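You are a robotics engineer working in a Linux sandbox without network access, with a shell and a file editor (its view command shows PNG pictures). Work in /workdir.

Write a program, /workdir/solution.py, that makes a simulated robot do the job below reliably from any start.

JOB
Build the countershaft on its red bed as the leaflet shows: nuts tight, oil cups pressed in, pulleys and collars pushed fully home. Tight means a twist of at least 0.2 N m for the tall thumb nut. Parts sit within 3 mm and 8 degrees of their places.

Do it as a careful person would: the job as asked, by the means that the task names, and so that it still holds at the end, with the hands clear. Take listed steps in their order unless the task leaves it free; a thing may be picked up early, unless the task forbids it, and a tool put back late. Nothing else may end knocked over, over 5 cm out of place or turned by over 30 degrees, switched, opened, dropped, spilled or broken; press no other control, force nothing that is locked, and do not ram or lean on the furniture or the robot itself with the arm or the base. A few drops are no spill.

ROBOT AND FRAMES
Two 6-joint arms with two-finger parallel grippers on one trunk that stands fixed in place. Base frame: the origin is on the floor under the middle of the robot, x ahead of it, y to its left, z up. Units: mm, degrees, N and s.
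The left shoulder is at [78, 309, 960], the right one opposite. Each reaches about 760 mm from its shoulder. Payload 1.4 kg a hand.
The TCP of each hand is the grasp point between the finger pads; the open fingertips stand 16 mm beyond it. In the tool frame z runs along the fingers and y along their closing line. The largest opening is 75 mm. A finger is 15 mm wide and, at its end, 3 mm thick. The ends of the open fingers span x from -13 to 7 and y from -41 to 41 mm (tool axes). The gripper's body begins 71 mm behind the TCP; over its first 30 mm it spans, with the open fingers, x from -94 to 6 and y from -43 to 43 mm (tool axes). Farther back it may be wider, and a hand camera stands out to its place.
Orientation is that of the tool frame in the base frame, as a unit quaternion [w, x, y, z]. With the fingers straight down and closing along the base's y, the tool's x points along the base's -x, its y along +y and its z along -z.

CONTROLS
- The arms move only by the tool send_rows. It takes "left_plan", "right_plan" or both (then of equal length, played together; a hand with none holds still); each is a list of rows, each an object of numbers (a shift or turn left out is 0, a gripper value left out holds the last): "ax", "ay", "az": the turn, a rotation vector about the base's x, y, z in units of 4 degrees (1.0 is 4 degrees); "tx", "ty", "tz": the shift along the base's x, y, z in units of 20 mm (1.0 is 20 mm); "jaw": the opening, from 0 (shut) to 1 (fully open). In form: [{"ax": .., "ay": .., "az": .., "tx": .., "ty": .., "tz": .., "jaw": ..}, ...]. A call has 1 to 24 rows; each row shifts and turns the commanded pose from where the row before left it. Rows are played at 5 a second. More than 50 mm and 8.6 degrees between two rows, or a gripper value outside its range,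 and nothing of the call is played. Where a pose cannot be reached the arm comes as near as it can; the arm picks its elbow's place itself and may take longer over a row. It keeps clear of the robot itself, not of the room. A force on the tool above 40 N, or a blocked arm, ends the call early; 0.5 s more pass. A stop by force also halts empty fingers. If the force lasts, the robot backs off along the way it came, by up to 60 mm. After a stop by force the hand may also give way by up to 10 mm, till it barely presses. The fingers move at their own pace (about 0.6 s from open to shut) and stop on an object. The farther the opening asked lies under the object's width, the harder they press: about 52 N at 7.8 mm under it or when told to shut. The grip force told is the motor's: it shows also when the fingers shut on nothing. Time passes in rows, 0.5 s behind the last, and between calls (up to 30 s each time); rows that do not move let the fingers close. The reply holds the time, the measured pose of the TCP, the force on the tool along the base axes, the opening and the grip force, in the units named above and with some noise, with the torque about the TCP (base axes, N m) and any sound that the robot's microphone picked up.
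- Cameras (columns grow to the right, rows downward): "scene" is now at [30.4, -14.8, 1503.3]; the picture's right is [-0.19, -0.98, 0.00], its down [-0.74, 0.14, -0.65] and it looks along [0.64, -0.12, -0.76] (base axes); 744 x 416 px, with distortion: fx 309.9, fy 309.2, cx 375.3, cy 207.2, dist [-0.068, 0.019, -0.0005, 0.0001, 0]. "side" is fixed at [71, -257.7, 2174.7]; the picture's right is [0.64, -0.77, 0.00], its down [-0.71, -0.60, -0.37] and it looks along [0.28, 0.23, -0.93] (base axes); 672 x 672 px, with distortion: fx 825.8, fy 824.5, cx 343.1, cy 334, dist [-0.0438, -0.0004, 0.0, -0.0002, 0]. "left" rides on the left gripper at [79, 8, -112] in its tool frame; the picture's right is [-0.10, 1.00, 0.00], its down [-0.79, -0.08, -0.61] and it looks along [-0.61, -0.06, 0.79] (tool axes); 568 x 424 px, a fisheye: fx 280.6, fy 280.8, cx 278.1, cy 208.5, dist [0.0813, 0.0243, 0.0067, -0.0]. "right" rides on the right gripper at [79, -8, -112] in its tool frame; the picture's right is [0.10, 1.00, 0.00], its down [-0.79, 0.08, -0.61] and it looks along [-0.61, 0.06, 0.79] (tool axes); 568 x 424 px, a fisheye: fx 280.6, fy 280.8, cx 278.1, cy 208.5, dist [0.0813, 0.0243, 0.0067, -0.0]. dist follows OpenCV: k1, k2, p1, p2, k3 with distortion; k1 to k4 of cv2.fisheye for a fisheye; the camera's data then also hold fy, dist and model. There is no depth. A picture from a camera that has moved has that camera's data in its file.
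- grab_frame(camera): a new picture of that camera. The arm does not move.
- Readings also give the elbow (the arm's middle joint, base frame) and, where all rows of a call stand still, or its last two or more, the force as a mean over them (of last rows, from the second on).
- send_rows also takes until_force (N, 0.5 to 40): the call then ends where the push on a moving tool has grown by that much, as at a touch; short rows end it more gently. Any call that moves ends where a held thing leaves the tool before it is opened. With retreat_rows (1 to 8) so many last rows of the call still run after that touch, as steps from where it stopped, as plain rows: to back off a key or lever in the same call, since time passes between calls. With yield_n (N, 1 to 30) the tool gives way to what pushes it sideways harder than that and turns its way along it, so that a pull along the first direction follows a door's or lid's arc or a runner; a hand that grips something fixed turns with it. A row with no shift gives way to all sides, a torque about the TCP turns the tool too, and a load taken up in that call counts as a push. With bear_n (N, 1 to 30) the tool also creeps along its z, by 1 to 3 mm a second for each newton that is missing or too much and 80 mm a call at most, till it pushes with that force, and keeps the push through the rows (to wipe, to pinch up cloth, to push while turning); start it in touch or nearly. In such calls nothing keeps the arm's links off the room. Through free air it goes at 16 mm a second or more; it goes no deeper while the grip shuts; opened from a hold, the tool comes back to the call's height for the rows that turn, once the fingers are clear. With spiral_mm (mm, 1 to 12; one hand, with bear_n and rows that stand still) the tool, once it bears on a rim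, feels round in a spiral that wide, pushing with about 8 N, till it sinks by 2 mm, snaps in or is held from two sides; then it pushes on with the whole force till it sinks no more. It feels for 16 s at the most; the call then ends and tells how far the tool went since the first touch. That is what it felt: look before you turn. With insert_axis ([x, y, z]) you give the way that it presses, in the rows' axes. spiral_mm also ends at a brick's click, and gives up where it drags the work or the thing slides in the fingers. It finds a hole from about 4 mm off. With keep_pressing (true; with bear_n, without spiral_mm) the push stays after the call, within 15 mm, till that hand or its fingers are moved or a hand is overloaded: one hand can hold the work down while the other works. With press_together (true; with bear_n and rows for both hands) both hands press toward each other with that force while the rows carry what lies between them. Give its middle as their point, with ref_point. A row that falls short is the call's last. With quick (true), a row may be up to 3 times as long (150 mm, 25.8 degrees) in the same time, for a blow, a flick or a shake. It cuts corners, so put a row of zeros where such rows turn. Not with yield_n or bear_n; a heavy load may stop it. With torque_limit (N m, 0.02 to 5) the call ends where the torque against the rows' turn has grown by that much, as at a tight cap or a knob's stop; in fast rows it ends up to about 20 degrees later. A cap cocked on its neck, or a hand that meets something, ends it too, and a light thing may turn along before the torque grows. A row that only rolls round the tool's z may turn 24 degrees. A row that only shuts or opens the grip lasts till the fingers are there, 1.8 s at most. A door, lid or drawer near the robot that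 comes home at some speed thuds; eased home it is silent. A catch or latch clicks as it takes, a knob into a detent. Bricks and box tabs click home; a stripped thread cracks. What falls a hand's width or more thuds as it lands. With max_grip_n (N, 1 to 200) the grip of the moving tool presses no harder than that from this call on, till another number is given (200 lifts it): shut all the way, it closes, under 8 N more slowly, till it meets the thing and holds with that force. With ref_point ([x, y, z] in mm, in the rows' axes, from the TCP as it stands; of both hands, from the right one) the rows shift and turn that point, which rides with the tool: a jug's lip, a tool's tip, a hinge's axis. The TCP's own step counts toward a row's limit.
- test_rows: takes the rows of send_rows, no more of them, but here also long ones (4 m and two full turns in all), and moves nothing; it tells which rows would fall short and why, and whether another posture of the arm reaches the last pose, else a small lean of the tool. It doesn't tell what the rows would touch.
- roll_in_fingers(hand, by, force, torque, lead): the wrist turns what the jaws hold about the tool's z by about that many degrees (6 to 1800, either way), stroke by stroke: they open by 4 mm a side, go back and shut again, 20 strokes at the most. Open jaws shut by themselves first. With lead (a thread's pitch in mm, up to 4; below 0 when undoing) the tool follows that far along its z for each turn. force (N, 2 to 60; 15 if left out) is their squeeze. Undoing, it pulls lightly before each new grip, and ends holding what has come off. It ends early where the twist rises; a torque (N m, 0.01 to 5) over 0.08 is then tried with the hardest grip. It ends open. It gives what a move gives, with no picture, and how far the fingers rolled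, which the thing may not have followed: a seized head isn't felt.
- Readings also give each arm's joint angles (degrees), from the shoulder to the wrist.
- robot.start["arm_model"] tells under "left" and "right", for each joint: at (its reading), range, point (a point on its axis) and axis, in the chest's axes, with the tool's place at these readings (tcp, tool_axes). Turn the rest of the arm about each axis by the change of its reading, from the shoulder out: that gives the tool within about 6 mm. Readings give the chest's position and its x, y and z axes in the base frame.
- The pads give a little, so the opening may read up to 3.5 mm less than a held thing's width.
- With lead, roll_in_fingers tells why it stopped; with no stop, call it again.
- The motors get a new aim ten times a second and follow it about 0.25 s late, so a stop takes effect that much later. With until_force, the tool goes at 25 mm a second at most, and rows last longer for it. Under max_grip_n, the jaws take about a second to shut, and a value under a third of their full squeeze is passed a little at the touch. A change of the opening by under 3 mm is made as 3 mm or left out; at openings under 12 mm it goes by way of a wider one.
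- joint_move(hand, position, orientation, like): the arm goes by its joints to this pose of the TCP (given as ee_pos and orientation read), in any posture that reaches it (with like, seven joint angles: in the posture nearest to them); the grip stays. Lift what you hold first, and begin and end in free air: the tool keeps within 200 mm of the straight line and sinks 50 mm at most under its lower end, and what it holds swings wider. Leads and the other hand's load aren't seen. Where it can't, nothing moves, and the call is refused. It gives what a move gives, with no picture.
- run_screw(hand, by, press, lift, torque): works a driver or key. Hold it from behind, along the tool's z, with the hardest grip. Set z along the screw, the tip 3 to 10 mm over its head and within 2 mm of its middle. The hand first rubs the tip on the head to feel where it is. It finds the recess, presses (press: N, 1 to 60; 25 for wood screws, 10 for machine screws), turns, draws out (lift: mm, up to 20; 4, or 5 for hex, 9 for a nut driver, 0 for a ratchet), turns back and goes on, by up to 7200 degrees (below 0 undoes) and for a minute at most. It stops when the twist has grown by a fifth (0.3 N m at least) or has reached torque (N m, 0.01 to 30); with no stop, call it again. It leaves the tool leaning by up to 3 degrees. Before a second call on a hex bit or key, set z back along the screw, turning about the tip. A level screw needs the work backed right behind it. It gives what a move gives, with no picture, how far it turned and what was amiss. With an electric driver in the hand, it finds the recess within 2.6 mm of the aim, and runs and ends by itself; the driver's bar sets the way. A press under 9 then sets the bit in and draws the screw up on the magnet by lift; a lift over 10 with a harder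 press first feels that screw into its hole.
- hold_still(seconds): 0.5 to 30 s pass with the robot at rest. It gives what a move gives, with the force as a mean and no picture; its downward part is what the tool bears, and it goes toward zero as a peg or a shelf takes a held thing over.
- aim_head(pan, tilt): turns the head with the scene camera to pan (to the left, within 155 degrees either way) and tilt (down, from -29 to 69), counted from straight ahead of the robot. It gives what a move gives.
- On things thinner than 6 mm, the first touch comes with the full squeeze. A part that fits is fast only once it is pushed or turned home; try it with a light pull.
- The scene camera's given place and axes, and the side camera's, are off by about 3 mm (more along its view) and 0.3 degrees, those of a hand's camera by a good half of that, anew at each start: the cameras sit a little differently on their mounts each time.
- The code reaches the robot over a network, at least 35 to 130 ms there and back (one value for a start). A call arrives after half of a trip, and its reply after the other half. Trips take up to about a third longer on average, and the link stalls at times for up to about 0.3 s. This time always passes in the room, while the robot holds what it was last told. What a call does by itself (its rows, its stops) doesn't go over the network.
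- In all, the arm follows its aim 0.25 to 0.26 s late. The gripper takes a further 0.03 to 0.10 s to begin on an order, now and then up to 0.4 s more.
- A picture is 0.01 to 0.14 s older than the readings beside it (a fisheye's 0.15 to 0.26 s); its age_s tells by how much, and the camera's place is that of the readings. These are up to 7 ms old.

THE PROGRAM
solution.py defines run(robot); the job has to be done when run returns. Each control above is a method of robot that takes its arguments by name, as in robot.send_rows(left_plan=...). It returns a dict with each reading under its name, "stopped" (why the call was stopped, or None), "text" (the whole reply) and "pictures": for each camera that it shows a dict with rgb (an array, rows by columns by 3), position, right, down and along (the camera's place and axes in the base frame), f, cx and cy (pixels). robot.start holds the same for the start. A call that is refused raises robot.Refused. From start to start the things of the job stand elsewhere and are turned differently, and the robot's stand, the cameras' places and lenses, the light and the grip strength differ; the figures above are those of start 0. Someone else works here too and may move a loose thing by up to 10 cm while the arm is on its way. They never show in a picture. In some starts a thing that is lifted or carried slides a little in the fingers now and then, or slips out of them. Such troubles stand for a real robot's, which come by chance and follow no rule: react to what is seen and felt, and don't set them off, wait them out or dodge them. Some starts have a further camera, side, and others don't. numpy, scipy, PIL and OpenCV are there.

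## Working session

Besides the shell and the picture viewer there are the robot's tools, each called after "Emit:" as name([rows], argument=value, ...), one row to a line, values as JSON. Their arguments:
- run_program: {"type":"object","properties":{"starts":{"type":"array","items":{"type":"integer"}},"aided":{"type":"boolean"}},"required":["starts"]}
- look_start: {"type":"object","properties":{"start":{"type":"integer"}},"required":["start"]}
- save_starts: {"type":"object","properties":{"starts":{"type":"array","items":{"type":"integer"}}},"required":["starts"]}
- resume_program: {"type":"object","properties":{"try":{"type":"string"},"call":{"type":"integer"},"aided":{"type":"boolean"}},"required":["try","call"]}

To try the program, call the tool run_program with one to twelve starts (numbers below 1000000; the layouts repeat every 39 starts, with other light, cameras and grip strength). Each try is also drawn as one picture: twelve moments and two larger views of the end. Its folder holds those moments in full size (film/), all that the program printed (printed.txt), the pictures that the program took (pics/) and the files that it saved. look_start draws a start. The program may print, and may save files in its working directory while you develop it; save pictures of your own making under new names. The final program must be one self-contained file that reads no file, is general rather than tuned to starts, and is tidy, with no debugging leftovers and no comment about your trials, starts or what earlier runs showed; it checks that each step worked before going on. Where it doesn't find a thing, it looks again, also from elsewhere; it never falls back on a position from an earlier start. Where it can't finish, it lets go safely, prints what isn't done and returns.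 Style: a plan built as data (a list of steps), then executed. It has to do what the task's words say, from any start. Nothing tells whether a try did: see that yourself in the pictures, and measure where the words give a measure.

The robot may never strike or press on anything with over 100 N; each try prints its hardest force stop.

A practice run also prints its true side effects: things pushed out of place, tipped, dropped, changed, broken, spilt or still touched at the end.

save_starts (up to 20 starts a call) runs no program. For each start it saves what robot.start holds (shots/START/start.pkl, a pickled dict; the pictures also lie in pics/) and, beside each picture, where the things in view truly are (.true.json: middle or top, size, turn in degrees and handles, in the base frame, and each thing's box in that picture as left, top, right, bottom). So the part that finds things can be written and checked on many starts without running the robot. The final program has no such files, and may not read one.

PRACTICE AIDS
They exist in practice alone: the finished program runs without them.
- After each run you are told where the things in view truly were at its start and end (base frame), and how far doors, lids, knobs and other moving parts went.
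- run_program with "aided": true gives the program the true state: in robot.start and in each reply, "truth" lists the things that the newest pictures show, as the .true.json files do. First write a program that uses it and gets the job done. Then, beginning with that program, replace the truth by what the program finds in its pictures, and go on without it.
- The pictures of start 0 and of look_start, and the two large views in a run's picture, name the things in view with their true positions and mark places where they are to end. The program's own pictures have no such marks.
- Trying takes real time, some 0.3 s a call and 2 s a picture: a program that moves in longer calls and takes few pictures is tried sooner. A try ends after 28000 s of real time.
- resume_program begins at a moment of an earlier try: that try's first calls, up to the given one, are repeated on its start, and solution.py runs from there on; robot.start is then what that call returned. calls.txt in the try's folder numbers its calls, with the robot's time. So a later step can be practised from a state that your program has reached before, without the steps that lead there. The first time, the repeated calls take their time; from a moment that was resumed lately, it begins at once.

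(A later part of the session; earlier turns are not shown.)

```bash
cd /workdir; cat src/c_vision.py src/d_arm.py
```

```text
# ---------------------------------------------------------------- fitting shapes to pictures

class Thing:
    """Something with a pose. `slack` tells how unsure each of its own shifts and turns is."""

    def __init__(self, kind, T, slack):
        self.kind, self.shape, self.T, self.slack = kind, SHAPES[kind], T, np.array(slack, float)
        self.match, self.seen = 0., 0

    @property
    def place(self):
        return self.T[:3, 3]


class Picture:
    GAMMA = 2.2

    def __init__(self, shot):
        self.rgb = shot['rgb']
        self.T = pose(shot['position'], np.c_[shot['right'], shot['down'], shot['along']])
        self.focal = np.array([shot['f'], shot.get('fy', shot['f'])])
        self.middle = np.array([shot['cx'], shot['cy']])
        self.dist = np.r_[shot.get('dist', []), np.zeros(5)][:5]
        self.fisheye = shot.get('model') == 'fisheye'
        self.light = cv2.GaussianBlur(128 * (self.rgb.astype(np.float32) / 128) ** self.GAMMA, (0, 0), .6)
        self.free = np.zeros(self.rgb.shape[:2], np.uint8)
        self.free[4:-4, 4:-4] = 1

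    def project(self, points):
        k = self.dist
        if self.fisheye:
            r = norm(points[:, :2]) + 1e-9
            angle = np.minimum(np.arctan2(r, points[:, 2]), 1.4)
            flat = points[:, :2] * (angle * np.polyval([k[3], k[2], k[1], k[0], 1], angle ** 2) / r)[:, None]
        else:
            x, y = (points[:, :2] / np.maximum(points[:, 2:], 1)).T
            q = np.minimum(x * x + y * y, 3)
            gain = np.polyval([k[4], k[1], k[0], 1], q)
            flat = np.c_[x * gain + 2 * k[2] * x * y + k[3] * (q + 2 * x * x),
                         y * gain + 2 * k[3] * x * y + k[2] * (q + 2 * y * y)]
        return flat * self.focal + self.middle

    def shows(self, pixels):
        u, v = np.clip(np.round(pixels), 0, np.array(self.free.shape[::-1]) - 1).astype(int).T
        return self.free[v, u] > 0

    def read(self, pixels, image):
        pixels = pixels.astype(np.float32)
        return cv2.remap(image, pixels[..., 0], pixels[..., 1], cv2.INTER_LINEAR, borderMode=cv2.BORDER_REPLICATE)

    def across(self, points, tangents):
        """Pixels of edge points, the edge's normal there, and pixels along it for a mm of shift."""
        pixels = self.project(points)
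        rate = np.stack([self.project(points + .01 * e) - pixels for e in np.eye(3)], 2) / .01
        normals = unit(np.einsum('nij,nj->ni', rate, tangents))[:, ::-1] * [-1, 1]
        return pixels, normals, np.einsum('ni,nij->nj', normals, rate)

    def steps(self, pixels, normals, reach, matt):
        """The strongest steps of colour along each normal: their offsets and strengths."""
        offsets = np.arange(-np.ceil(reach) - 1, np.ceil(reach) + 1.01, .5)
        line = pixels[:, None] + offsets[:, None] * normals[:, None]
        sideways = normals[:, None, ::-1] * [-1, 1]
        profile = sum(self.read(line + s * sideways, self.light) for s in (-1.2, 0, 1.2)) / 3
        slope, level = profile[:, 2:] - profile[:, :-2], norm(profile).mean(1)[:, None] + 10
        step = np.hypot(norm(np.cross(slope, profile[:, 1:-1])) * 2 / level, norm(slope) * matt[:, None])
        step *= (200 / level) ** (1 - 1 / self.GAMMA)
        a, b, c = step[:, :-2], step[:, 1:-1], step[:, 2:]
        peak = np.where((b > a) & (b >= c), b, 0) ** 2
        at = offsets[2:-2] + .25 * np.clip((a - c) / np.minimum(a - 2 * b + c, -1e-6), -1, 1)
        best = np.argsort(-peak, 1)[:, :4]
        return np.take_along_axis(at, best, 1), np.take_along_axis(peak / (peak + 64), best, 1)

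    def outline(self, shape, M, blockers=(), spacing=3.):
        """Points, tangents and mattness on the visible edges of a shape whose pose in the camera is M."""
        edges, corners = shape.edges(inv(M)[:3, 3]), apply(M, shape.corners)
        ends = self.project(corners)[edges]
        lengths = norm(ends[:, 1] - ends[:, 0]) * (corners[edges, 2].max(1) > 5) + 1e-9
        total = np.cumsum(lengths)
        at = np.arange(spacing / 2, total[-1], spacing)
        k = np.searchsorted(total, at)
        a, b = edges[k].T
        tangents = shape.corners[b] - shape.corners[a]
        points = shape.corners[b] - tangents * ((total[k] - at) / lengths[k])[:, None]
        matt = np.where(np.abs(a - b) > 1, shape.matt[a], np.maximum(shape.matt[a], .5))
        seen = apply(M, points)
        clear = self.shows(self.project(seen)) & (seen[:, 2] > 10)
        for other, N in [(shape, M), *blockers]:
            if clear.any():
                clear[clear] = ~other.hides(inv(N)[:3, 3], apply(inv(N), seen[clear]))
        return points[clear], unit(tangents[clear]), matt[clear]


def snap(rates, offsets, strengths, width, stiffness, drift):
    """The change that draws samples onto nearby steps of colour, against a prior, and how each matches."""
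    change = np.zeros(rates.shape[1])
    for _ in range(6):
        miss = offsets - (rates @ change)[:, None]
        pull = strengths * np.exp(-.5 * (miss / width) ** 2)
        weight = pull.sum(1) + .15
        normal = (rates.T * (1 - .15 / weight)) @ rates + np.diag(stiffness)
        change += np.linalg.solve(normal, rates.T @ ((pull * miss).sum(1) / weight) - stiffness * (change + drift))
    return change, pull.max(1)


def leverage(points, rate):
    return np.c_[rate, np.radians(np.cross(points, rate))]


def fit(picture, slack, things, held=(), widths=(3, 2, 1.3, .9, .7), reach=330):
    """Moves the camera's pose and the things till the edges agree. Held things ride with the camera."""
    things = [t for t in things if norm(apply(t.T, t.shape.centre) - picture.T[:3, 3]) - t.shape.radius < reach]
    things += held
    stiffness = 1 / np.maximum(np.concatenate([slack] + [t.slack for t in things]), 1e-3) ** 2
    drift, match = np.zeros(len(stiffness)), np.zeros(1)
    for stage, width in enumerate(widths):
        poses = [inv(picture.T) @ t.T for t in things]
        if stage % 2 == 0:
            solids = [(t.shape, M) for t, M in zip(things, poses)]
            outlines = [picture.outline(*s, solids[:k] + solids[k + 1:]) for k, s in enumerate(solids)]
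            owner = np.repeat(np.arange(len(things)), [len(o[0]) for o in outlines])
            if not len(owner):
                return 0.
            points, tangents, matt = (np.concatenate(part) for part in zip(*outlines))
        M = np.array(poses)[owner]
        seen = np.einsum('nij,nj->ni', M[:, :3, :3], points) + M[:, :3, 3]
        pixels, normals, rate = picture.across(seen, np.einsum('nij,nj->ni', M[:, :3, :3], tangents))
        rates = np.zeros((len(owner), len(things) + 1, 6))
        rates[:, 0] = -leverage(seen, rate) * (owner < len(things) - len(held))[:, None]
        rates[np.arange(len(owner)), owner + 1] = leverage(points, np.einsum('ni,nij->nj', rate, M[:, :3, :3]))
        change, match = snap(rates.reshape(len(owner), -1), *picture.steps(pixels, normals, 2.5 * width, matt),
                             width, stiffness, drift)
        drift += change
        picture.T = picture.T @ twist(change[:6])
        for k, thing in enumerate(things):
            thing.T = (picture.T @ poses[k] if thing in held else thing.T) @ twist(change[6 * k + 6:6 * k + 12])
            thing.seen = (owner == k).sum()
            thing.match = match[owner == k].sum() / max(thing.seen, 1)
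    return match.mean()


def edge_maps(picture, blur):
    """For eight directions, how clearly the colour steps that way."""
    gx, gy = (cv2.Sobel(picture.light, cv2.CV_32F, k, 1 - k) / 8 for k in (1, 0))
    maps = np.array([((gx * np.cos(a) + gy * np.sin(a)) ** 2).sum(2) for a in np.arange(8) * np.pi / 8], np.float32)
    maps = (maps - maps.mean(0)) / (maps.mean(0) + 30) * picture.free
    return np.array([cv2.GaussianBlur(m, (0, 0), blur) for m in maps])


def slide(picture, maps, points, tangents, span, step=2):
    """The shift in the picture that lays the points best on edges, and its score."""
    pixels, normals, _ = picture.across(points, tangents)
    way = np.round(np.arctan2(normals[:, 1], normals[:, 0]) * 8 / np.pi).astype(int) % 8
    shifts = np.arange(-span, span + 1, step)
    u, v = (np.clip(np.round(pixels[:, k, None]).astype(int) + shifts, 0, maps.shape[2 - k] - 1) for k in (0, 1))
    scores = maps[way[:, None, None], v[:, :, None], u[:, None]].mean(0)
    row, column = np.unravel_index(scores.argmax(), scores.shape)
    return scores.max(), shifts[[column, row]]


# ---------------------------------------------------------------- one arm

OPEN = 75.
ROW = np.repeat([20., 4.], 3)
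UP = np.array([0., 0, 1])
FINGER = np.array([  # along the tool's z: front edge, thickness, back edge
    (15.5, 6.5, 2.6, -6.5), (4, 6.5, 4.7, -17.1), (-3, 6.6, 5.8, -21.7), (-12, 6.7, 7.5, -27.4),
    (-25, 7, 12.6, -35.4), (-40, 7, 18.8, -41), (-55, 8, 25, -50), (-70, 8, 28, -55)])


def finger_edges(opening):
    """Points and tangents on the outlines of both fingers, in the tool frame."""
    z, front, thickness, back = FINGER[:6].T
    at, lines = np.linspace(0, 5, 50), []
    for side in (-1, 1):
        for nodes in ((front, side * (opening / 2 + thickness), z), (back, side * opening / 2 + 0 * z, z)):
            lines.append(np.stack([np.interp(at, range(6), n) for n in nodes], 1))
        lines.append(np.array([(6.5, side * (opening / 2 + y), 16) for y in (.6, .7, .8)]))
    return np.vstack(lines), unit(np.vstack([np.gradient(line, axis=0) for line in lines]))


class Arm:
    """A soft arm. Its joints stop short of their orders by friction. `chain` is the arm as it is read and
    ordered, `body` the arm as it truly is, learnt from its camera."""
    STIFFNESS = np.radians([80, 80, 80, 10, 10, 10])
    FRICTION = np.array([.3, 1.1, .7, .5, .42, .42])
    FLEX = np.array([.04, .04, .04, .01, .01, .01])
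    PLAY = np.array([.14, 0, 0, 0, .07, .06])
    FLAWS = np.array([0, 1, 0, 0, 0, 0, 0, 0, 0, 0, -.9, 0, .2, .2, -2.7])
    DOUBT = np.array([.6, .6, .3, 3, 3, 3, 8, 5, 3, .2, .5, .05, .5, .5, 1])
    DRIFT = np.array([.01, .01, .01, .04, .04, .04, .4, .4, .4, 0, 0, 0, 0, 0, 0])

    def __init__(self, robot, hand):
        self.robot, self.hand, self.side = robot, hand, 1 if hand == 'left' else -1
        self.chain = Chain(robot.start, hand)
        self.flaws, self.doubt, self.last_seen = self.FLAWS, np.diag(self.DOUBT ** 2), np.eye(4)
        self.body = self.chain.bent(self.flaws)
        self.snaps = 0
        self.note(robot.start)
        self.order, self.sent = self.q, self.chain.at(self.q)
        self.lag = np.array([-self.FRICTION, self.FRICTION])
        self.held, self.grip, self.load = None, None, 0.
        self.find_mount(Picture(robot.start['pictures'][hand]))

    def note(self, reply):
        w, x, y, z = reply[self.hand + '_orientation']
        read = pose(reply[self.hand + '_ee_pos'], Rotation.from_quat([x, y, z, w]).as_matrix())
        q = np.array(reply[self.hand + '_joint angles'])[Chain.JOINTS]
        T, J = self.chain.forward(q)
        trust = np.repeat([.16, .5], 3)
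        self.q = q + np.linalg.solve((J.T * trust) @ J + np.eye(6), J.T @ (trust * gap(T, read)))
        self.opening = reply[self.hand + '_gripper_width']
        self.reply = reply
        self.snaps += reply.get('text', '').count('snap')

    def find_mount(self, picture):
        """Places the camera on the hand by the outlines of the open fingers."""
        points, tangents = finger_edges(self.opening)
        M, maps = inv(picture.T) @ self.chain.at(self.q), edge_maps(picture, 1.2)
        tries = [(*slide(picture, maps, apply(shift(z=z) @ M, points), tangents @ M[:3, :3].T, 14, 1), z)
                 for z in (-4, 0, 4)]
        _, pixels, z = max(tries, key=lambda t: t[0])
        M = shift(*(pixels * M[2, 3] / picture.focal), z) @ M
        for width in (2, 1.5, 1, .7):
            pixels, normals, rate = picture.across(apply(M, points), tangents @ M[:3, :3].T)
            steps = picture.steps(pixels, normals, 2.5 * width, np.ones(len(points)))
            M = shift(*snap(rate, *steps, width, np.full(3, .2), 0)[0]) @ M
        self.mount = inv(M)

    def mask(self, picture):
        """Rules out the part of the hand camera's picture that shows the gripper."""
        z, front, thickness, back = FINGER.T
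        hand = np.zeros_like(picture.free)
        for side in (-1, 1):
            rings = np.array([np.c_[x, side * (self.opening / 2 + t + 0 * z), z]
                              for x in (front, back) for t in (0, thickness)])
            for k in range(len(z) - 1):
                pixels = picture.project(apply(inv(self.mount), rings[:, k:k + 2].reshape(-1, 3)))
                cv2.fillConvexPoly(hand, cv2.convexHull(np.round(pixels).astype(np.int32)), 1)
        hand[280:] = 1
        picture.free[cv2.dilate(hand, np.ones((7, 7), np.uint8)) > 0] = 0

    @property
    def pull(self):
        """For each joint, which way its motor draws it, from -1 to 1."""
        return np.clip((self.order - self.q - self.sag - self.lag.mean(0)) / (.6 * self.FRICTION), -1, 1)

    @property
    def joints(self):
        """The joints' angles, allowing for their play and give."""
        return self.q - self.PLAY * self.pull - self.FLEX * (self.order - self.q)

    @property
    def tool(self):
        return self.body.at(self.joints)

    @property
    def sag(self):
        return self.strain(self.load * UP)

    @property
    def eased(self):
        """The order under which the arm bears its load, pushes on nothing and stays where it is."""
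        return self.q + self.sag + self.lag.mean(0) + np.array([.7, .3, .3, .3, .6, .6]) * self.FRICTION * self.pull

    def learn(self, tool):
        """Corrects the body by a pose of the tool that was seen."""
        way = min(1, .05 + norm(gap(self.last_seen, tool) * np.repeat([1, 3], 3)) / 100)
        doubt, before = self.doubt + way * np.diag(self.DRIFT ** 2), self.flaws
        for _ in range(3):
            rates = self.body.rates(self.joints)
            gain = doubt @ rates.T @ np.linalg.inv(rates @ doubt @ rates.T + np.diag(np.repeat([.03, .01], 3) ** 2))
            self.flaws = before + gain @ (gap(self.tool, tool) + rates @ (self.flaws - before))
            self.body = self.chain.bent(self.flaws)
        self.doubt, self.last_seen = doubt - gain @ rates @ doubt, tool

    def strain(self, force, point=None, torque=(0, 0, 0)):
        """How far the orders must lead the joints to exert a force at a point."""
        T, J = self.body.forward(self.q)
        moment = np.cross(np.zeros(3) if point is None else point - T[:3, 3], force) / 1000 + torque
        return (np.degrees(J[:3].T @ force) / 1000 + J[3:].T @ moment) / self.STIFFNESS

    def send(self, orders, openings=()):
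        """Plays joint orders, one to a row, or more rows where one would be too long."""
        rows = []
        for k, order in enumerate(orders):
            step = gap(self.sent, self.chain.at(order))
            for between in np.linspace(self.order, order, 2 + int(max(norm(step[:3]) / 45, norm(step[3:]) / 8)))[1:]:
                row = np.round(gap(self.sent, self.chain.at(between)) / ROW * 200) / 200
                row *= not np.array_equal(order, self.order)
                self.sent = moved(self.sent, row * ROW)
                rows.append(dict(zip(('tx', 'ty', 'tz', 'ax', 'ay', 'az'), row.tolist())))
                if k < len(openings) and openings[k] is not None:
                    rows[-1]['jaw'] = float(np.clip(openings[k] / OPEN, 0, 1))
            self.order = np.array(order)
        for k in range(0, len(rows), 24):
            self.note(self.robot.send_rows(**{self.hand + '_plan': rows[k:k + 24]}))
            if self.reply['stopped']:
                self.order, self.sent = self.q, self.chain.at(self.q)
                raise Trouble(f'the {self.hand} arm was stopped: {self.reply["stopped"]}')

    def jump(self, T):
        """Goes to a pose in free air by the joints. From then on the order is known exactly."""
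        self.order, self.sent = self.chain.solve(T, self.q), T
        x, y, z, w = Rotation.from_matrix(T[:3, :3]).as_quat()
        self.note(self.robot.joint_move(hand=self.hand, position=T[:3, 3].tolist(), orientation=[w, x, y, z]))

    def line(self, goals, pace):
        """True joint angles along straight lines through the goals, easing in and out."""
        poses = [self.tool, *goals]
        steps = [gap(a, b) for a, b in zip(poses, poses[1:])]
        marks = np.cumsum([0] + [max(norm(s[:3]), 5 * norm(s[3:]), .01) for s in steps])
        share = np.linspace(0, 1, 3 + int(1.3 * marks[-1] / pace))[1:]
        path = [self.joints]
        for at in marks[-1] * (share - .12 * np.sin(2 * np.pi * share)):
            k = min(np.searchsorted(marks, at), len(steps)) - 1
            q = self.body.solve(moved(poses[k], steps[k] * (at - marks[k]) / (marks[k + 1] - marks[k])), path[-1])
            if q is None or self.chain.room(q) < 1.5:
                raise Trouble(f'the {self.hand} arm cannot reach {np.round(poses[k + 1][:3, 3])}')
            path.append(q)
        return path

    def lead(self, path):
        """Orders for a path of true joint angles, allowing for friction, play and load."""
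        orders, side, anchor = [], self.pull, path[0]
        for q in path[1:]:
            stirs = np.abs(q - anchor) > .05
            side, anchor = np.where(stirs, np.sign(q - anchor), side), np.where(stirs, q, anchor)
            lag = self.lag.mean(0) + side * (self.lag[1] - self.lag[0]) / 2
            lag += np.degrees(self.chain.forward(q)[1][2]) * self.load / 1000 / self.STIFFNESS
            orders.append(q + self.PLAY * side + (1 + self.FLEX) * lag)
        return orders

    def move(self, *goals, pace=35., opening=None, free=True):
        path = self.line(goals, pace)
        orders = self.lead(path)
        self.send(orders + orders[-1:], [opening])
        travel = path[-1] - path[-4:][0]
        for k in np.nonzero(free & (np.abs(travel) > self.FRICTION) & (travel * (path[-1] - path[-2]) > 0))[0]:
            end, limit = int(travel[k] > 0), self.FRICTION[k]
            change = np.clip(self.order[k] - self.q[k] - self.sag[k] - self.lag[end, k], -limit, limit)
            self.lag[[end, 1 - end], k] += [.25 * change, .05 * change]

    def reach(self, goal, point=(0, 0, 0), across=1., upright=2., tries=6):
        """Comes to a pose, again and again, till a point of the tool frame is near enough."""
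        extra = np.zeros(6)
        for _ in range(tries):
            miss = gap(self.tool @ shift(*point), goal @ shift(*point))
            if norm(miss[:2]) < across and abs(miss[2]) < upright and norm(miss[3:]) < 2:
                return True
            start = self.joints
            end = self.body.solve(goal, start)
            order = self.lead([start, end])[0] + extra * np.sign(end - start)
            self.send([order, order])
            stuck = np.abs(self.joints - start) < np.minimum(.3 * np.abs(end - start) - .03, .1)
            extra = np.where(stuck, extra + .15 * self.FRICTION, 0)
        return False

    def jaws(self, opening):
        self.send([self.eased] * 4, [None, None, None, opening])

    def press(self, force, point, shares=(.25, .5, .75, 1, 1, 1), start=None):
        """Pushes with a point of the hand, rising to the force by shares."""
        start, push = self.order if start is None else start, self.strain(force, point)
        self.send([start + share * push for share in shares])
```

```bash
cd /workdir; cat src/e_world.py src/f_holds.py
```

```text
# ---------------------------------------------------------------- the bench as it is known

STILL = (.15, .15, 0, 0, 0, .1)


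class Relief:
    """How high things stand over the bench, with a margin round them."""
    CORNER, SIZE = np.array([300, -620]), (1300, 600)

    def __init__(self, things):
        heights = np.full(self.SIZE, BENCH, np.float32)
        faces = [face for t in things for slab in t.shape.slabs for face in slab.faces(t.T)]
        for corners in sorted(faces, key=lambda c: c[:, 2].max()):
            cv2.fillConvexPoly(heights, np.round(corners[:, :2] - self.CORNER).astype(np.int32), corners[:, 2].max())
        self.heights = cv2.dilate(heights, cv2.getStructuringElement(cv2.MORPH_ELLIPSE, (13, 13)))

    def under(self, points):
        u, v = np.clip(np.round(points[:, :2] - self.CORNER), 0, np.array(self.SIZE[::-1]) - 1).astype(int).T
        return self.heights[v, u]


class Bench:
    def __init__(self, robot):
        self.robot = robot
        self.arms = {hand: Arm(robot, hand) for hand in HANDS}
        self.things, self.fixtures, self.placed, self.busy = [], [], {}, None

    def distance(self, points, without=None):
        """How far points are from the bench's top and the things on it, up to 15."""
        near = np.minimum(points[..., 2] - BENCH, 15)
        low, high = points.reshape(-1, 3).min(0), points.reshape(-1, 3).max(0)
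        for thing in self.things + self.fixtures:
            middle = apply(thing.T, thing.shape.centre)
            if thing is not without and norm(middle - np.clip(middle, low, high)) < thing.shape.radius + 15:
                near = np.minimum(near, thing.shape.distance(apply(inv(thing.T), points)))
        return near

    def look(self, arm, wide=False):
        """Takes a picture with the hand's camera, and corrects the arm's body and the things by it."""
        picture = Picture(self.robot.grab_frame(camera=arm.hand)['pictures'][arm.hand])
        arm.mask(picture)
        held = [arm.held] if arm.held else []
        before, results = [t.T for t in self.things], []
        for search in (False, True)[wide:]:
            picture.T = arm.tool @ arm.mount
            for thing, T in zip(self.things, before):
                thing.T = T
            if search:
                self.register(picture)
            for thing in held:
                thing.T = picture.T @ inv(arm.mount) @ arm.grip
            match = fit(picture, (2, 2, 2, .6, .6, .6), self.things, held)
            results.append((match, picture.T, [(t.T, t.match, t.seen) for t in self.things + held]))
            if match > .68:
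                break
        match, picture.T, states = max(results, key=lambda r: r[0])
        for thing, state in zip(self.things + held, states):
            thing.T, thing.match, thing.seen = state
        arm.learn(picture.T @ inv(arm.mount))
        if held:
            arm.grip = arm.mount @ inv(picture.T) @ arm.held.T
        return picture, match

    def register(self, picture):
        """Brings a camera pose that is far off near enough for fitting."""
        solids = [(t.shape, inv(picture.T) @ t.T) for t in self.things]
        outlines = [picture.outline(shape, M, spacing=6) for shape, M in solids]
        points = np.vstack([apply(M, o[0]) for o, (_, M) in zip(outlines, solids)])
        tangents = np.vstack([o[1] @ M[:3, :3].T for o, (_, M) in zip(outlines, solids)])
        maps, tries = edge_maps(picture, 2), []
        for roll in (-6, -3, 0, 3, 6):
            for z in (-12, 0, 12):
                M = shift(z=z) @ turn(z=roll)
                score, (u, v) = slide(picture, maps, apply(M, points), tangents @ M[:3, :3].T, 44)
                tries.append((score, picture.T @ inv(turn(*np.degrees([-v, u] / picture.focal)) @ M)))
        frozen, results = [Thing(t.kind, t.T, np.zeros(6)) for t in self.things], []
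        for _, picture.T in sorted(tries, key=lambda t: -t[0])[:3]:
            results.append((fit(picture, (15, 15, 15, 4, 4, 4), frozen, widths=(5, 4, 3, 2)), picture.T))
        picture.T = max(results, key=lambda r: r[0])[1]

    def seek(self, picture, thing, poses):
        """Puts a thing at that one of the poses, refined, which the picture bears out best."""
        maps, camera = edge_maps(picture, 1.5), inv(picture.T)
        others = [Thing(t.kind, t.T, np.zeros(6)) for t in self.things
                  if t is not thing and norm(t.place - thing.place) < t.shape.radius + 70]
        blockers, scores = [(t.shape, camera @ t.T) for t in others], []
        for M in camera @ np.array(poses):
            points, tangents, _ = picture.outline(thing.shape, M, blockers, 4)
            scores.append(len(points) and slide(picture, maps, apply(M, points), tangents @ M[:3, :3].T, 0)[0]
                          * len(points) / (len(points) + 10))
        tries = [Thing(thing.kind, poses[k], thing.slack) for k in np.argsort(scores)[-3:]]
        for trial in tries:
            fit(picture, np.zeros(6), others + [trial], widths=(2, 1.3, .9, .7))
        best = max(tries, key=lambda t: t.match * t.seen / (t.seen + 10))
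        thing.T, thing.match, thing.seen = best.T, best.match, best.seen


# ---------------------------------------------------------------- how the parts are held

TIP, SPARE = 16., 14.
TILTS = range(20, 63, 3)
Hold = collections.namedtuple('Hold', 'cost width T')
Kind = collections.namedtuple('Kind', 'weight twins holds')


def hand_points(opening):
    """Points on the fingers, the gripper's body, the camera and the wrist, and the berth that each needs."""
    at = np.r_[np.linspace(0, 2, 7), np.linspace(2.3, 7, 10)]
    z, front, thickness, back = (np.interp(at, range(len(FINGER)), column) for column in FINGER.T)
    fingers = [np.c_[front + share * (back - front), side * (opening / 2 + t * thickness), z]
               for side in (-1, 1) for share, t in ((0, 0), (0, 1), (.5, 0), (.5, .7), (1, 0), (1, .4))]
    body = np.array(np.meshgrid(np.linspace(-94, 6, 7), np.linspace(-43, 43, 7), (-71, -100))).reshape(3, -1).T
    camera = np.array(np.meshgrid((55, 75, 95), (-28, -10, 10, 28), (-102, -135))).reshape(3, -1).T
    wrist = [np.c_[arc(45, 0, 330, 12, (-44, 0)), np.full(12, z)] for z in (-135, -170, -205)]
    points = np.vstack([*fingers, body, camera, *wrist])
    return points, np.interp(points[:, 2], (-71, -20), (5, 0))


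def pinch(tip, axes, short=0.):
    """The tool's pose with its fingertips so far short of a point."""
    return shift(*tip) @ axes @ shift(z=-TIP - short)


def about(axis, count):
    return np.array([turn(**{axis: a}) for a in np.arange(count) * 360 / count])


def by_faces(width, tip, short, ways=(0,)):
    return [Hold(t / 10, width, pinch(tip, aim(t, yaw), short)) for t in TILTS for yaw in ways]


def by_head(width, height):
    return [Hold(t / 10, width, turn(z=yaw) @ pinch((3, 0, height), aim(t))) for t in TILTS for yaw in range(-75, 76, 15)]


def by_rim(width, outward, cost):
    leans = [(0, 180), (10, 180), (20, 180), (30, 180), (15, 0), (30, 0), (45, 0)]
    return [Hold(cost + abs(round_) / 20, width, pinch((0, outward, 0), turn(y=round_) @ aim(lean, -90, roll), -4))
            for round_ in range(-90, 91, 10) for lean, roll in leans]


WHEEL = (about('y', 36)[:, None] @ about('z', 2)).reshape(-1, 4, 4)
KINDS = {
    'lower shell': Kind(.3, about('z', 2), by_faces(34.8, (1, 0, -13), 0)),
    'upper shell': Kind(.3, about('z', 2), by_faces(34.8, (0, 0, 0), 13.2)),
    'cap': Kind(1.2, about('z', 2), by_faces(28, (0, 0, 0), 19.5)),
    'shaft': Kind(5, WHEEL, [Hold((t + lean / 2) / 10, 24, pinch((0, 0, 0), turn(y=-t) @ aim(lean, yaw), -8))
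                             for t in range(0, 46, 5) for lean in range(0, 46, 15) for yaw in (-90, 90)]),
    'nut': Kind(.4, about('z', 24), by_head(24.6, 19)),
    'oil cup': Kind(.2, about('z', 24), by_head(16.5, 16)),
    'spacer': Kind(.3, WHEEL, by_rim(26, 2, 0)),
    'collar': Kind(.5, WHEEL, by_faces(12, (0, 0, 0), 9.8, (0, 180))),
    'vee pulley': Kind(2.5, WHEEL, by_faces(19.6, (0, 0, 0), 11.5, (0, 180))),
    'flanged pulley': Kind(3.2, WHEEL, by_faces(29.6, (0, 0, 0), 11.5, (0, 180))),
}


def free_turns(thing):
    """Which of a thing's shifts and turns can be told from its looks."""
    count = len(KINDS[thing.kind].twins)
    return np.array([1, 1, 1, 1, count < 30, count != 24])


def rate(bench, arm, poses, openings, wanted, moves=(), without=None):
    """Scores tool poses by the arm's ease there and after each of the moves, and by the hand's berth."""
    scores = np.min([arm.body.ease(move @ poses) for move in (np.eye(4), *moves)], 0)
    openings = np.broadcast_to(openings, len(poses))
    for opening in np.unique(openings):
        rows = (scores > -99) & (openings == opening)
        if rows.any():
            points, berth = hand_points(opening)
            clear = (bench.distance(apply(poses[rows], points), without) - berth).min(1)
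            scores[rows] += np.where(clear > 0, 2 * np.minimum(clear - wanted, 0), -99)
    return scores


def choose_hold(bench, arm, thing, seat, moves):
    """The hold that best suits both the part where it lies and its seat: score, hold and the part's twin pose."""
    kind, best = KINDS[thing.kind], (-50, None, None)
    costs, widths, holds = (np.array(column) for column in zip(*kind.holds))
    there = rate(bench, arm, seat @ holds, widths + 4, 2, moves, thing) - costs
    here = (thing.T @ kind.twins)[:, None] @ holds
    swing = np.degrees(np.arccos(np.clip(((here * (seat @ holds))[..., :3, :3].sum((2, 3)) - 1) / 2, -1, 1)))
    hopes = np.where(here[..., 2, 2] < -.4, there - swing / 40, -99)
    bounds = hopes + arm.body.ease(here)
    ranked = np.argsort(-bounds, axis=None)
    for first in range(0, len(ranked), 100):
        twin, k = np.unravel_index(ranked[first:first + 100], hopes.shape)
        if bounds[twin[0], k[0]] <= best[0]:
            break
        scores = hopes[twin, k] + rate(bench, arm, here[twin, k], widths[k] + SPARE, 4, [shift(z=70)], thing)
        n = scores.argmax()
        if scores[n] > best[0]:
            best = scores[n], kind.holds[k[n]], thing.T @ kind.twins[twin[n]]
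    return best
```

```bash
cd /workdir; cat src/g_moves.py src/h_steps.py src/j_plan.py
```

```text
# ---------------------------------------------------------------- taking and placing

def travel(bench, arm, goal, opening=None):
    """Goes up, across over everything, and down to a pose."""
    relief, end = Relief(bench.things + bench.fixtures), arm.body.solve(goal)
    if end is None:
        raise Trouble(f'the {arm.hand} arm cannot reach {np.round(goal[:3, 3])}')
    points = hand_points(max(arm.opening, opening or 0))[0]
    if arm.held:
        points = np.vstack([points, apply(arm.grip, arm.held.shape.corners)])
    count = 3 + int(norm(gap(arm.tool, goal) * np.repeat([1, 3], 3)) / 8)
    poses = np.array([arm.body.at(q) for q in np.linspace(arm.joints, end, count)])
    clear = (poses[:, 2, 3] + [(relief.under(p) - p[:, 2]).max() for p in apply(poses, points)]).max() + 14
    poses[:, 2, 3] = np.maximum(clear, np.linspace(poses[0, 2, 3], goal[2, 3], count))
    if clear > arm.tool[2, 3] + 5:
        arm.move(poses[0], pace=25)
    if clear > goal[2, 3] + 5:
        arm.move(*poses[1:], opening=opening)
        arm.move(goal, pace=25)
    else:
        arm.move(*poses[1:-1], goal, opening=opening)


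def park(bench, arm):
    travel(bench, arm, shift(390, 400 * arm.side, 930) @ aim(15))


def take(bench, arm, thing, hold):
    """Grips a thing and lifts it a little."""
    travel(bench, arm, thing.T @ hold.T @ shift(z=-35), hold.width + SPARE)
    thing.slack = np.array([1, 1, .1, 0, 0, 1.5]) * free_turns(thing)
    bench.seek(bench.look(arm)[0], thing, [shift(x, y) @ thing.T for x in range(-6, 7, 2) for y in range(-6, 7, 2)])
    arm.move(thing.T @ hold.T @ shift(z=-2.5), pace=12)
    bench.look(arm)
    ok = arm.reach(thing.T @ hold.T, across=1.5, upright=1, tries=10)
    print('  take', thing.kind, ok, gap(arm.tool, thing.T @ hold.T).round(1), 'c', bench.robot.n)  #D
    arm.jaws(0)
    if abs(arm.opening - hold.width) > 2.5:
        raise Trouble(f'the fingers missed the {thing.kind}')
    thing.slack = np.array([.7, 1, .15, 1, 1, 1.5]) * free_turns(thing)
    thing.T = arm.tool @ shift(y=-(inv(arm.tool) @ thing.T @ hold.T @ [0, 0, TIP, 1])[1]) @ inv(arm.tool) @ thing.T
    bench.look(arm)
    bench.things.remove(thing)
    arm.held, arm.grip, arm.load = thing, inv(arm.tool) @ thing.T, KINDS[thing.kind].weight
    print('  opening', arm.opening, arm.reply[arm.hand + '_finger_force'], 'hold off', gap(hold.T, inv(arm.grip)).round(1))  #D
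    arm.move(shift(z=30) @ arm.tool, pace=12, free=False)
    thing.slack = np.array([1, .4, 1, 1, 3, 1]) * free_turns(thing)
    bench.look(arm)
    thing.slack = np.array([.2, .2, .2, .2, .3, .2]) * free_turns(thing)


def offset(arm, seat, way):
    """How far the held thing is from its seat along the way in, and its shift across that."""
    miss = (arm.tool @ arm.grip)[:3, 3] - seat[:3, 3]
    return -miss @ way, miss - (miss @ way) * way


def peck(bench, arm, seat, way, rim, force, tries=16):
    """Brings the held thing in past its rim. No joint turns back within a stroke, so strokes repeat well,
    and each is corrected by where the last one ended. After misses they spread out round the aim."""
    def joints(out, aside=0.):
        q = arm.body.solve(shift(*(aside - out * way)) @ seat() @ inv(arm.grip))
        if q is None:
            raise Trouble(f'the {arm.hand} arm cannot reach the place of the {arm.held.kind}')
        return q

    sense = np.where(joints(rim - 3) < joints(rim + 3), -1, 1)
    plane = np.array([unit(np.cross(way, [1, 0, 0])), unit(np.cross(way, np.cross(way, [1, 0, 0])))])
    fix, misses = np.zeros(3), 0
    for attempt in range(tries):
        near = joints(rim + 3.5, fix)
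        far = near - sense * np.maximum(sense * (near - joints(rim + 16, fix)), .8)
        if attempt:
            back = shift(*(-way * max(rim + 9 - offset(arm, seat(), way)[0], 1))) @ arm.tool
            arm.move(back, arm.body.at(far), pace=12, free=False)
        else:
            travel(bench, arm, arm.body.at(far))
            bench.look(arm)
        target = .5 * np.sqrt(max(misses - 1, 0)) * np.array([np.cos(2.4 * misses), np.sin(2.4 * misses)]) @ plane
        near, end = joints(rim + 3.5, fix + target), joints(rim - 3, fix + target)
        lead = arm.lead([near - sense, near])[0] - near
        arm.send([far + (near - far) * share + lead for share in (.25, .5, .7, .85, .95, 1, 1)])
        out, across = offset(arm, seat(), way)
        print('  air %.1f' % (out - rim), across, target)  #D
        if norm(across - target) < 1.1 + .1 * attempt:
            arm.send([q + lead for q in np.linspace(near, end, 4)[1:]])
            start, point = arm.order, (arm.tool @ arm.grip)[:3, 3]
            arm.press(force * way, point)
            if offset(arm, seat(), way)[0] > rim - 4:
                arm.press(force * way, point, (1.3, 1.6, 2, 2, 1), start)
            bench.look(arm)
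            out, across = offset(arm, seat(), way)
            print('  peck', attempt, round(out - rim, 1), across, 'part', untwist(inv(seat()) @ arm.tool @ arm.grip))  #D
            if out < rim - 3.2:
                return
            misses += 1
        fix -= .8 * (across - target)
    raise Trouble(f'the {arm.held.kind} does not go in')


def nudge(arm, seat, way):
    """Eases the held thing along a way, a little harder each time, till it is level with its seat."""
    step = .15
    for _ in range(16):
        out = offset(arm, seat, way)[0]
        if out < .4:
            return
        arm.press(step * way, (arm.tool @ arm.grip)[:3, 3], (1, 1))
        step = min(1.4 * step, .4) if out - offset(arm, seat, way)[0] < .15 else .12
        print('   nudge %.2f' % offset(arm, seat, way)[0])  #D


def let_go(bench, arm, spare=10):
    thing, arm.load = arm.held, 0.
    thing.T = arm.tool @ arm.grip
    arm.jaws(arm.opening + spare)
    arm.held = None
    bench.things.append(thing)


def withdraw(bench, arm):
    arm.move(arm.tool @ shift(z=-35), pace=12, free=False)
    return bench.look(arm)[0]


def survey(bench, arm, point):
    """Looks at a point of the bed from the front, past the open fingers."""
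    yaw = np.degrees(np.arctan2(*(point - arm.chain.points[0])[1::-1]))
    poses = np.array([pinch(point + 45 * UP, aim(t, (yaw + 2 * heading(bench.bed.T)) / 3), 25) for t in TILTS])
    travel(bench, arm, poses[np.argmax(arm.body.ease(poses) - np.arange(len(poses)) / 9)], OPEN)
    return bench.look(arm)[0]


# ---------------------------------------------------------------- the ways to put a part in its place

PITCH, TIGHT, FIRST_TURN = 1.25, .2, 36


def gauge(bench, picture, thing, home, axis=2, reach=12):
    """Finds a part at its home or some way out along an axis; gives its shift and turn from there."""
    thing.slack = np.array([.5, 1, 1, 1, 3, 1]) * free_turns(thing)
    bench.seek(picture, thing, [home @ pose(out * np.eye(3)[axis]) for out in np.arange(-1.5, reach, 1.5)])
    thing.slack = .1 * free_turns(thing)
    print('  gauge', thing.kind, round(thing.match, 2), untwist(inv(home) @ thing.T))  #D
    return untwist(inv(home) @ thing.T)


def lay(bench, arm, step, home):
    """Lowers a shell, the shaft or a cap into its seat."""
    thing = arm.held
    outward = np.sign(step.at[1, 3]) * home()[:3, 1] * (thing.kind == 'upper shell')
    peck(bench, arm, lambda: shift(*(1.5 * outward)) @ home(), -UP, step.rim, 3)
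    if outward.any():
        arm.send([arm.eased] * 3)
        nudge(arm, home(), -outward)
    out = offset(arm, home(), -UP)[0]
    if out > 2:
        arm.move(shift(z=-out) @ arm.tool, pace=6, free=False)
    arm.press(-6 * UP, (arm.tool @ arm.grip)[:3, 3], start=arm.eased)
    print('  laid', untwist(inv(home()) @ arm.tool @ arm.grip))  #D
    let_go(bench, arm)
    miss = gauge(bench, withdraw(bench, arm), thing, home())
    if norm(miss[:3]) > 2.2 or norm(miss[3:]) > 9:
        raise Trouble(f'the {thing.kind} is not seated')


def press_in(bench, arm, step, home):
    """Sets an oil cup in its hole and presses till it snaps in."""
    cup, snaps = arm.held, arm.snaps
    peck(bench, arm, home, -UP, step.rim, 3)
    start = arm.eased
    for force in (10, 15, 20, 25, 29, 33):
        if arm.snaps == snaps:
            arm.press(-force * UP, (arm.tool @ arm.grip)[:3, 3], (.85, 1, 1, 1), start)
            print('  press', force, untwist(inv(home()) @ arm.tool @ arm.grip), arm.reply[arm.hand + '_force'])  #D
    arm.send([(arm.order + arm.q) / 2, arm.q])
    let_go(bench, arm)
    miss = gauge(bench, withdraw(bench, arm), cup, home())
    if arm.snaps == snaps or norm(miss[:3]) > 2.5:
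        raise Trouble('the oil cup is not pressed in')


def widest_sweep(bench, arm, nut, home):
    """The hold on a nut's head that can swing farthest round it, and the ends of that swing."""
    angles, best = np.arange(-120, 121, 6), (-99, None, 0, 0)
    for tilt in TILTS:
        hold = pinch((3, 0, 19.5), aim(tilt))
        poses = np.array([home @ turn(z=a) @ hold for a in angles])
        runs, count = ndimage.label(rate(bench, arm, poses, 36, 1.5, [shift(z=30)], nut) > -2.5)
        for run in range(1, count + 1):
            low, high = angles[runs == run][[0, -1]]
            middle, half = (low + high) / 2, min((high - low) / 2, 60)
            if 2 * half - tilt > best[0]:
                best = 2 * half - tilt, hold, middle + half, middle - half
    if best[2] - best[3] < 24:
        raise Trouble('there is no room to turn the nut')
    return best[1:]


def screw_on(bench, arm, step, home):
    """Sets a nut on its stud, starts the thread, and turns it down stroke by stroke till it is tight."""
    nut = arm.held

    def swing(hold, out, first, last, **options):
        angles = np.linspace(first, last, 2 + int(abs(first - last) / 10))
        arm.move(*(home() @ shift(z=out) @ turn(z=a) @ hold for a in angles[1:]), pace=45, free=False, **options)

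    def height():
        nut.slack = np.array([.05, .05, 1, 0, 0, 0])
        bench.look(arm)
        nut.slack = np.full(6, .02) * free_turns(nut)
        return (inv(home()) @ nut.T)[2, 3]

    peck(bench, arm, home, -UP, step.rim, 3)
    arm.load = -4.
    swing(inv(arm.grip), step.rest, 0, -FIRST_TURN)
    let_go(bench, arm)
    nut.T = home() @ shift(z=step.rest - .3)
    withdraw(bench, arm)
    hold, first, last = widest_sweep(bench, arm, nut, home())
    print('  sweep', np.degrees(np.arccos(-hold[2, 2])).round(), first, last)  #D
    travel(bench, arm, home() @ shift(z=step.rest) @ turn(z=first) @ hold @ shift(z=-25), 36)
    out, lead, twisted = height(), PITCH * (first - last) / 360, 0
    arm.move(home() @ shift(z=out) @ turn(z=first) @ hold, pace=12)
    for _ in range(int(2 * step.rest / lead)):
        strokes = min(int(out / lead - 1), 5)
        for _ in range(strokes):
            arm.load = -2. * (out > step.rest - 1.5)
            swing(hold, out, first, last, opening=0)
            out, arm.load = out - lead, 0.
            swing(hold, out, last, first, opening=36)
        if strokes < 1:
            arm.jaws(0)
            angles = np.linspace(first, last, 2 + int((first - last) / 12))
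            for a, b in zip(angles, angles[1:]):
                swing(hold, out, a, b)
                twisted += twisted > 0 or arm.reply[arm.hand + '_torque'][2] > TIGHT
                print('   twist', arm.reply[arm.hand + '_torque'], arm.reply[arm.hand + '_finger_force'], gap(home() @ shift(z=out) @ turn(z=b) @ hold, arm.tool).round(1))  #D
                if twisted > 5:
                    break
            arm.jaws(36)
            if twisted > 5:
                break
            swing(hold, out, last, first)
        nut.T = home() @ shift(z=out)
        out = height()
        print('  nut at %.2f' % out, round(nut.match, 2), gap(home() @ shift(z=out) @ turn(z=first) @ hold, arm.tool).round(1))  #D
    miss = gauge(bench, withdraw(bench, arm), nut, home())
    if twisted < 6 or miss[2] > 1.5:
        raise Trouble('the nut is not tight')


def pokes(kind):
    """Poses in a ring's frame with a fingertip on its outer face at either side of the shaft, and their costs."""
    face = shift(y=SHAPES[kind].corners[:, 1].max())
    leans = [(lean, 180, 6.5) for lean in (10, 20, 30, 40)] + [(lean, 0, -6.5) for lean in (50, 60)]
    return zip(*[(abs(round_) / 20 + (lean == 10), face @ turn(y=round_) @ aim(lean, -90, roll) @ shift(-edge, 0, -TIP))
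                 for round_ in range(-90, 91, 10) for lean, roll, edge in leans])


def push_home(bench, arm, ring, home, out, force):
    """Pushes a ring along the shaft with the fingertips."""
    opening, way = min(ring.shape.corners[:, 0].max() + 7.5, 30), -home()[:3, 1]
    costs, poses = map(np.array, pokes(ring.kind))
    scores = rate(bench, arm, home() @ poses, opening, 1, [shift(*(-(out + 10) * way))], ring) - costs
    poke = poses[scores.argmax()]
    print('  push', arm.hand, scores.max().round(1), (home() @ poke)[:3, :3].T.ravel(), out)  #D
    if scores.max() < -50:
        raise Trouble(f'the {arm.hand} hand cannot push the {ring.kind}')
    travel(bench, arm, home() @ shift(y=out + 10) @ poke @ shift(z=-30), opening)
    bench.look(arm)
    arm.move(home() @ shift(y=out + 10) @ poke, pace=12)
    arm.reach(home() @ shift(y=out + 4) @ poke, (0, 0, TIP), upright=1.5)
    arm.move(home() @ poke, pace=8, free=False)
    arm.press(force * way, apply(arm.tool, (0, 0, TIP)))
    print('  pushed', untwist(inv(home()) @ arm.tool @ inv(poke)), arm.reply[arm.hand + '_force'])  #D
    arm.send([(arm.order + arm.q) / 2, arm.q])
    clear = shift(*(-8 * way)) @ arm.tool
    arm.move(clear, clear @ shift(z=-30), pace=12, free=False)


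def slide_on(bench, arm, step, home):
    """Threads a ring on the shaft, slides it in as far as the fingers have room, and pushes it home."""
    ring, way = arm.held, -home()[:3, 1]
    peck(bench, arm, home, way, step.rim, 3)
    points, berth = hand_points(arm.opening + 7)
    poses = np.array([home() @ shift(y=out) @ inv(arm.grip) for out in np.arange(offset(arm, home(), way)[0], -1, -.5)])
    count = np.cumprod((bench.distance(apply(poses, points)) - berth).min(1) > 1).sum()
    if count > 2:
        arm.move(poses[count - 1], pace=8, free=False)
    let_go(bench, arm, 7)
    out = gauge(bench, withdraw(bench, arm), ring, home(), 1, step.rim)[1]
    for force in (10, 16, 22):
        push_home(bench, arm, ring, home, max(out, 0), force)
        ring.T, bench.shaft.slack = home(), np.array([.1, 1, .1, .05, 0, .05])
        out = gauge(bench, survey(bench, arm, ring.place), ring, home(), 1, step.rim)[1]
        bench.shaft.slack = .1 * free_turns(bench.shaft)
        if out < 1.2:
            return
    raise Trouble(f'the {ring.kind} is not home')


# ---------------------------------------------------------------- the plan

# A part's home is the pose `at` in the frame of its base. It meets its rim so far out from there along `axis`,
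# and the hand has to bring it as near as `rest`.
Step = collections.namedtuple('Step', 'name kind base at axis rim rest put')
SIDES = {'left': 1, 'right': -1}
STACKS = {'left': ('spacer', 'vee pulley', 'collar'), 'right': ('flanged pulley', 'collar')}


def ring_step(kind, side):
    widths = [round(np.ptp(SHAPES[k].corners[:, 1]) + .3) for k in STACKS[side][:STACKS[side].index(kind) + 1]]
    at = turn(z=90 - 90 * SIDES[side]) @ shift(y=SHOULDER + sum(widths) - widths[-1] / 2)
    rim = SHAFT_END - SHOULDER - sum(widths[:-1])
    return Step(f'{side} {kind}', kind, 'shaft', at, 1, rim, rim - 8, slide_on)


PLAN = [
    *(Step(f'{side} lower shell', 'lower shell', 'bed', shift(0, s * PEDESTAL, AXIS), 2, 10.2, 0, lay) for side, s in SIDES.items()),
    Step('shaft', 'shaft', 'bed', shift(z=AXIS - .6), 2, 7, 0, lay),
    *(Step(f'{side} upper shell', 'upper shell', 'bed', shift(0, s * PEDESTAL, AXIS), 2, 6.3, 0, lay) for side, s in SIDES.items()),
    *(Step(f'{side} cap', 'cap', 'bed', shift(0, s * PEDESTAL, AXIS), 2, STUD_TOP - AXIS, 0, lay) for side, s in SIDES.items()),
    *(Step(f'{side} {row} nut', 'nut', 'bed', shift(x, s * PEDESTAL, AXIS + EAR), 2, STUD_TOP - AXIS - EAR, 7.4, screw_on)
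      for side, s in SIDES.items() for row, x in (('rear', STUD), ('front', -STUD))),
    *(Step(f'{side} oil cup', 'oil cup', f'{side} cap', shift(z=18.5), 2, CAP_TOP - 18.5, 0, press_in) for side in SIDES),
    ring_step('spacer', 'left'),
    ring_step('vee pulley', 'left'),
    ring_step('flanged pulley', 'right'),
    ring_step('collar', 'left'),
    ring_step('collar', 'right'),
]


def install(bench, step):
    def home():
        return bench.placed[step.base].T @ step.at
    out = np.eye(3)[step.axis]
    seat = home() @ pose(step.rest * out)
    moves = [home() @ pose((step.rim + 20) * out) @ inv(seat)] + [seat @ turn(z=-FIRST_TURN) @ inv(seat)] * (step.put is screw_on)
    options = []
    for thing in bench.things:
        if thing.kind == step.kind and thing not in bench.placed.values():
            for arm in bench.arms.values():
                score, hold, T = choose_hold(bench, arm, thing, seat, moves)
                across = max(0, -arm.side * (thing.place[1] - seat[1, 3])) + max(0, -arm.side * step.at[1, 3])
                options.append((score - across / 50, arm, thing, hold, T))
    score, arm, thing, hold, T = max(options, key=lambda o: o[0])
    if hold is None:
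        raise Trouble(f'no hand can take the {step.kind} to its place')
    thing.T = T
    print('==', step.name, arm.hand, 'score %.1f' % score, thing.place, 'z', (T @ hold.T)[:3, 2], (seat @ hold.T)[:3, 2], 'c', bench.robot.n, 't', bench.robot.clock)  #D
    use(bench, arm)
    take(bench, arm, thing, hold)
    step.put(bench, arm, step, home)
    bench.placed[step.name] = thing


def use(bench, arm):
    """Clears the other arm out of the way."""
    if bench.busy not in (None, arm):
        park(bench, bench.busy)
    bench.busy = arm
```

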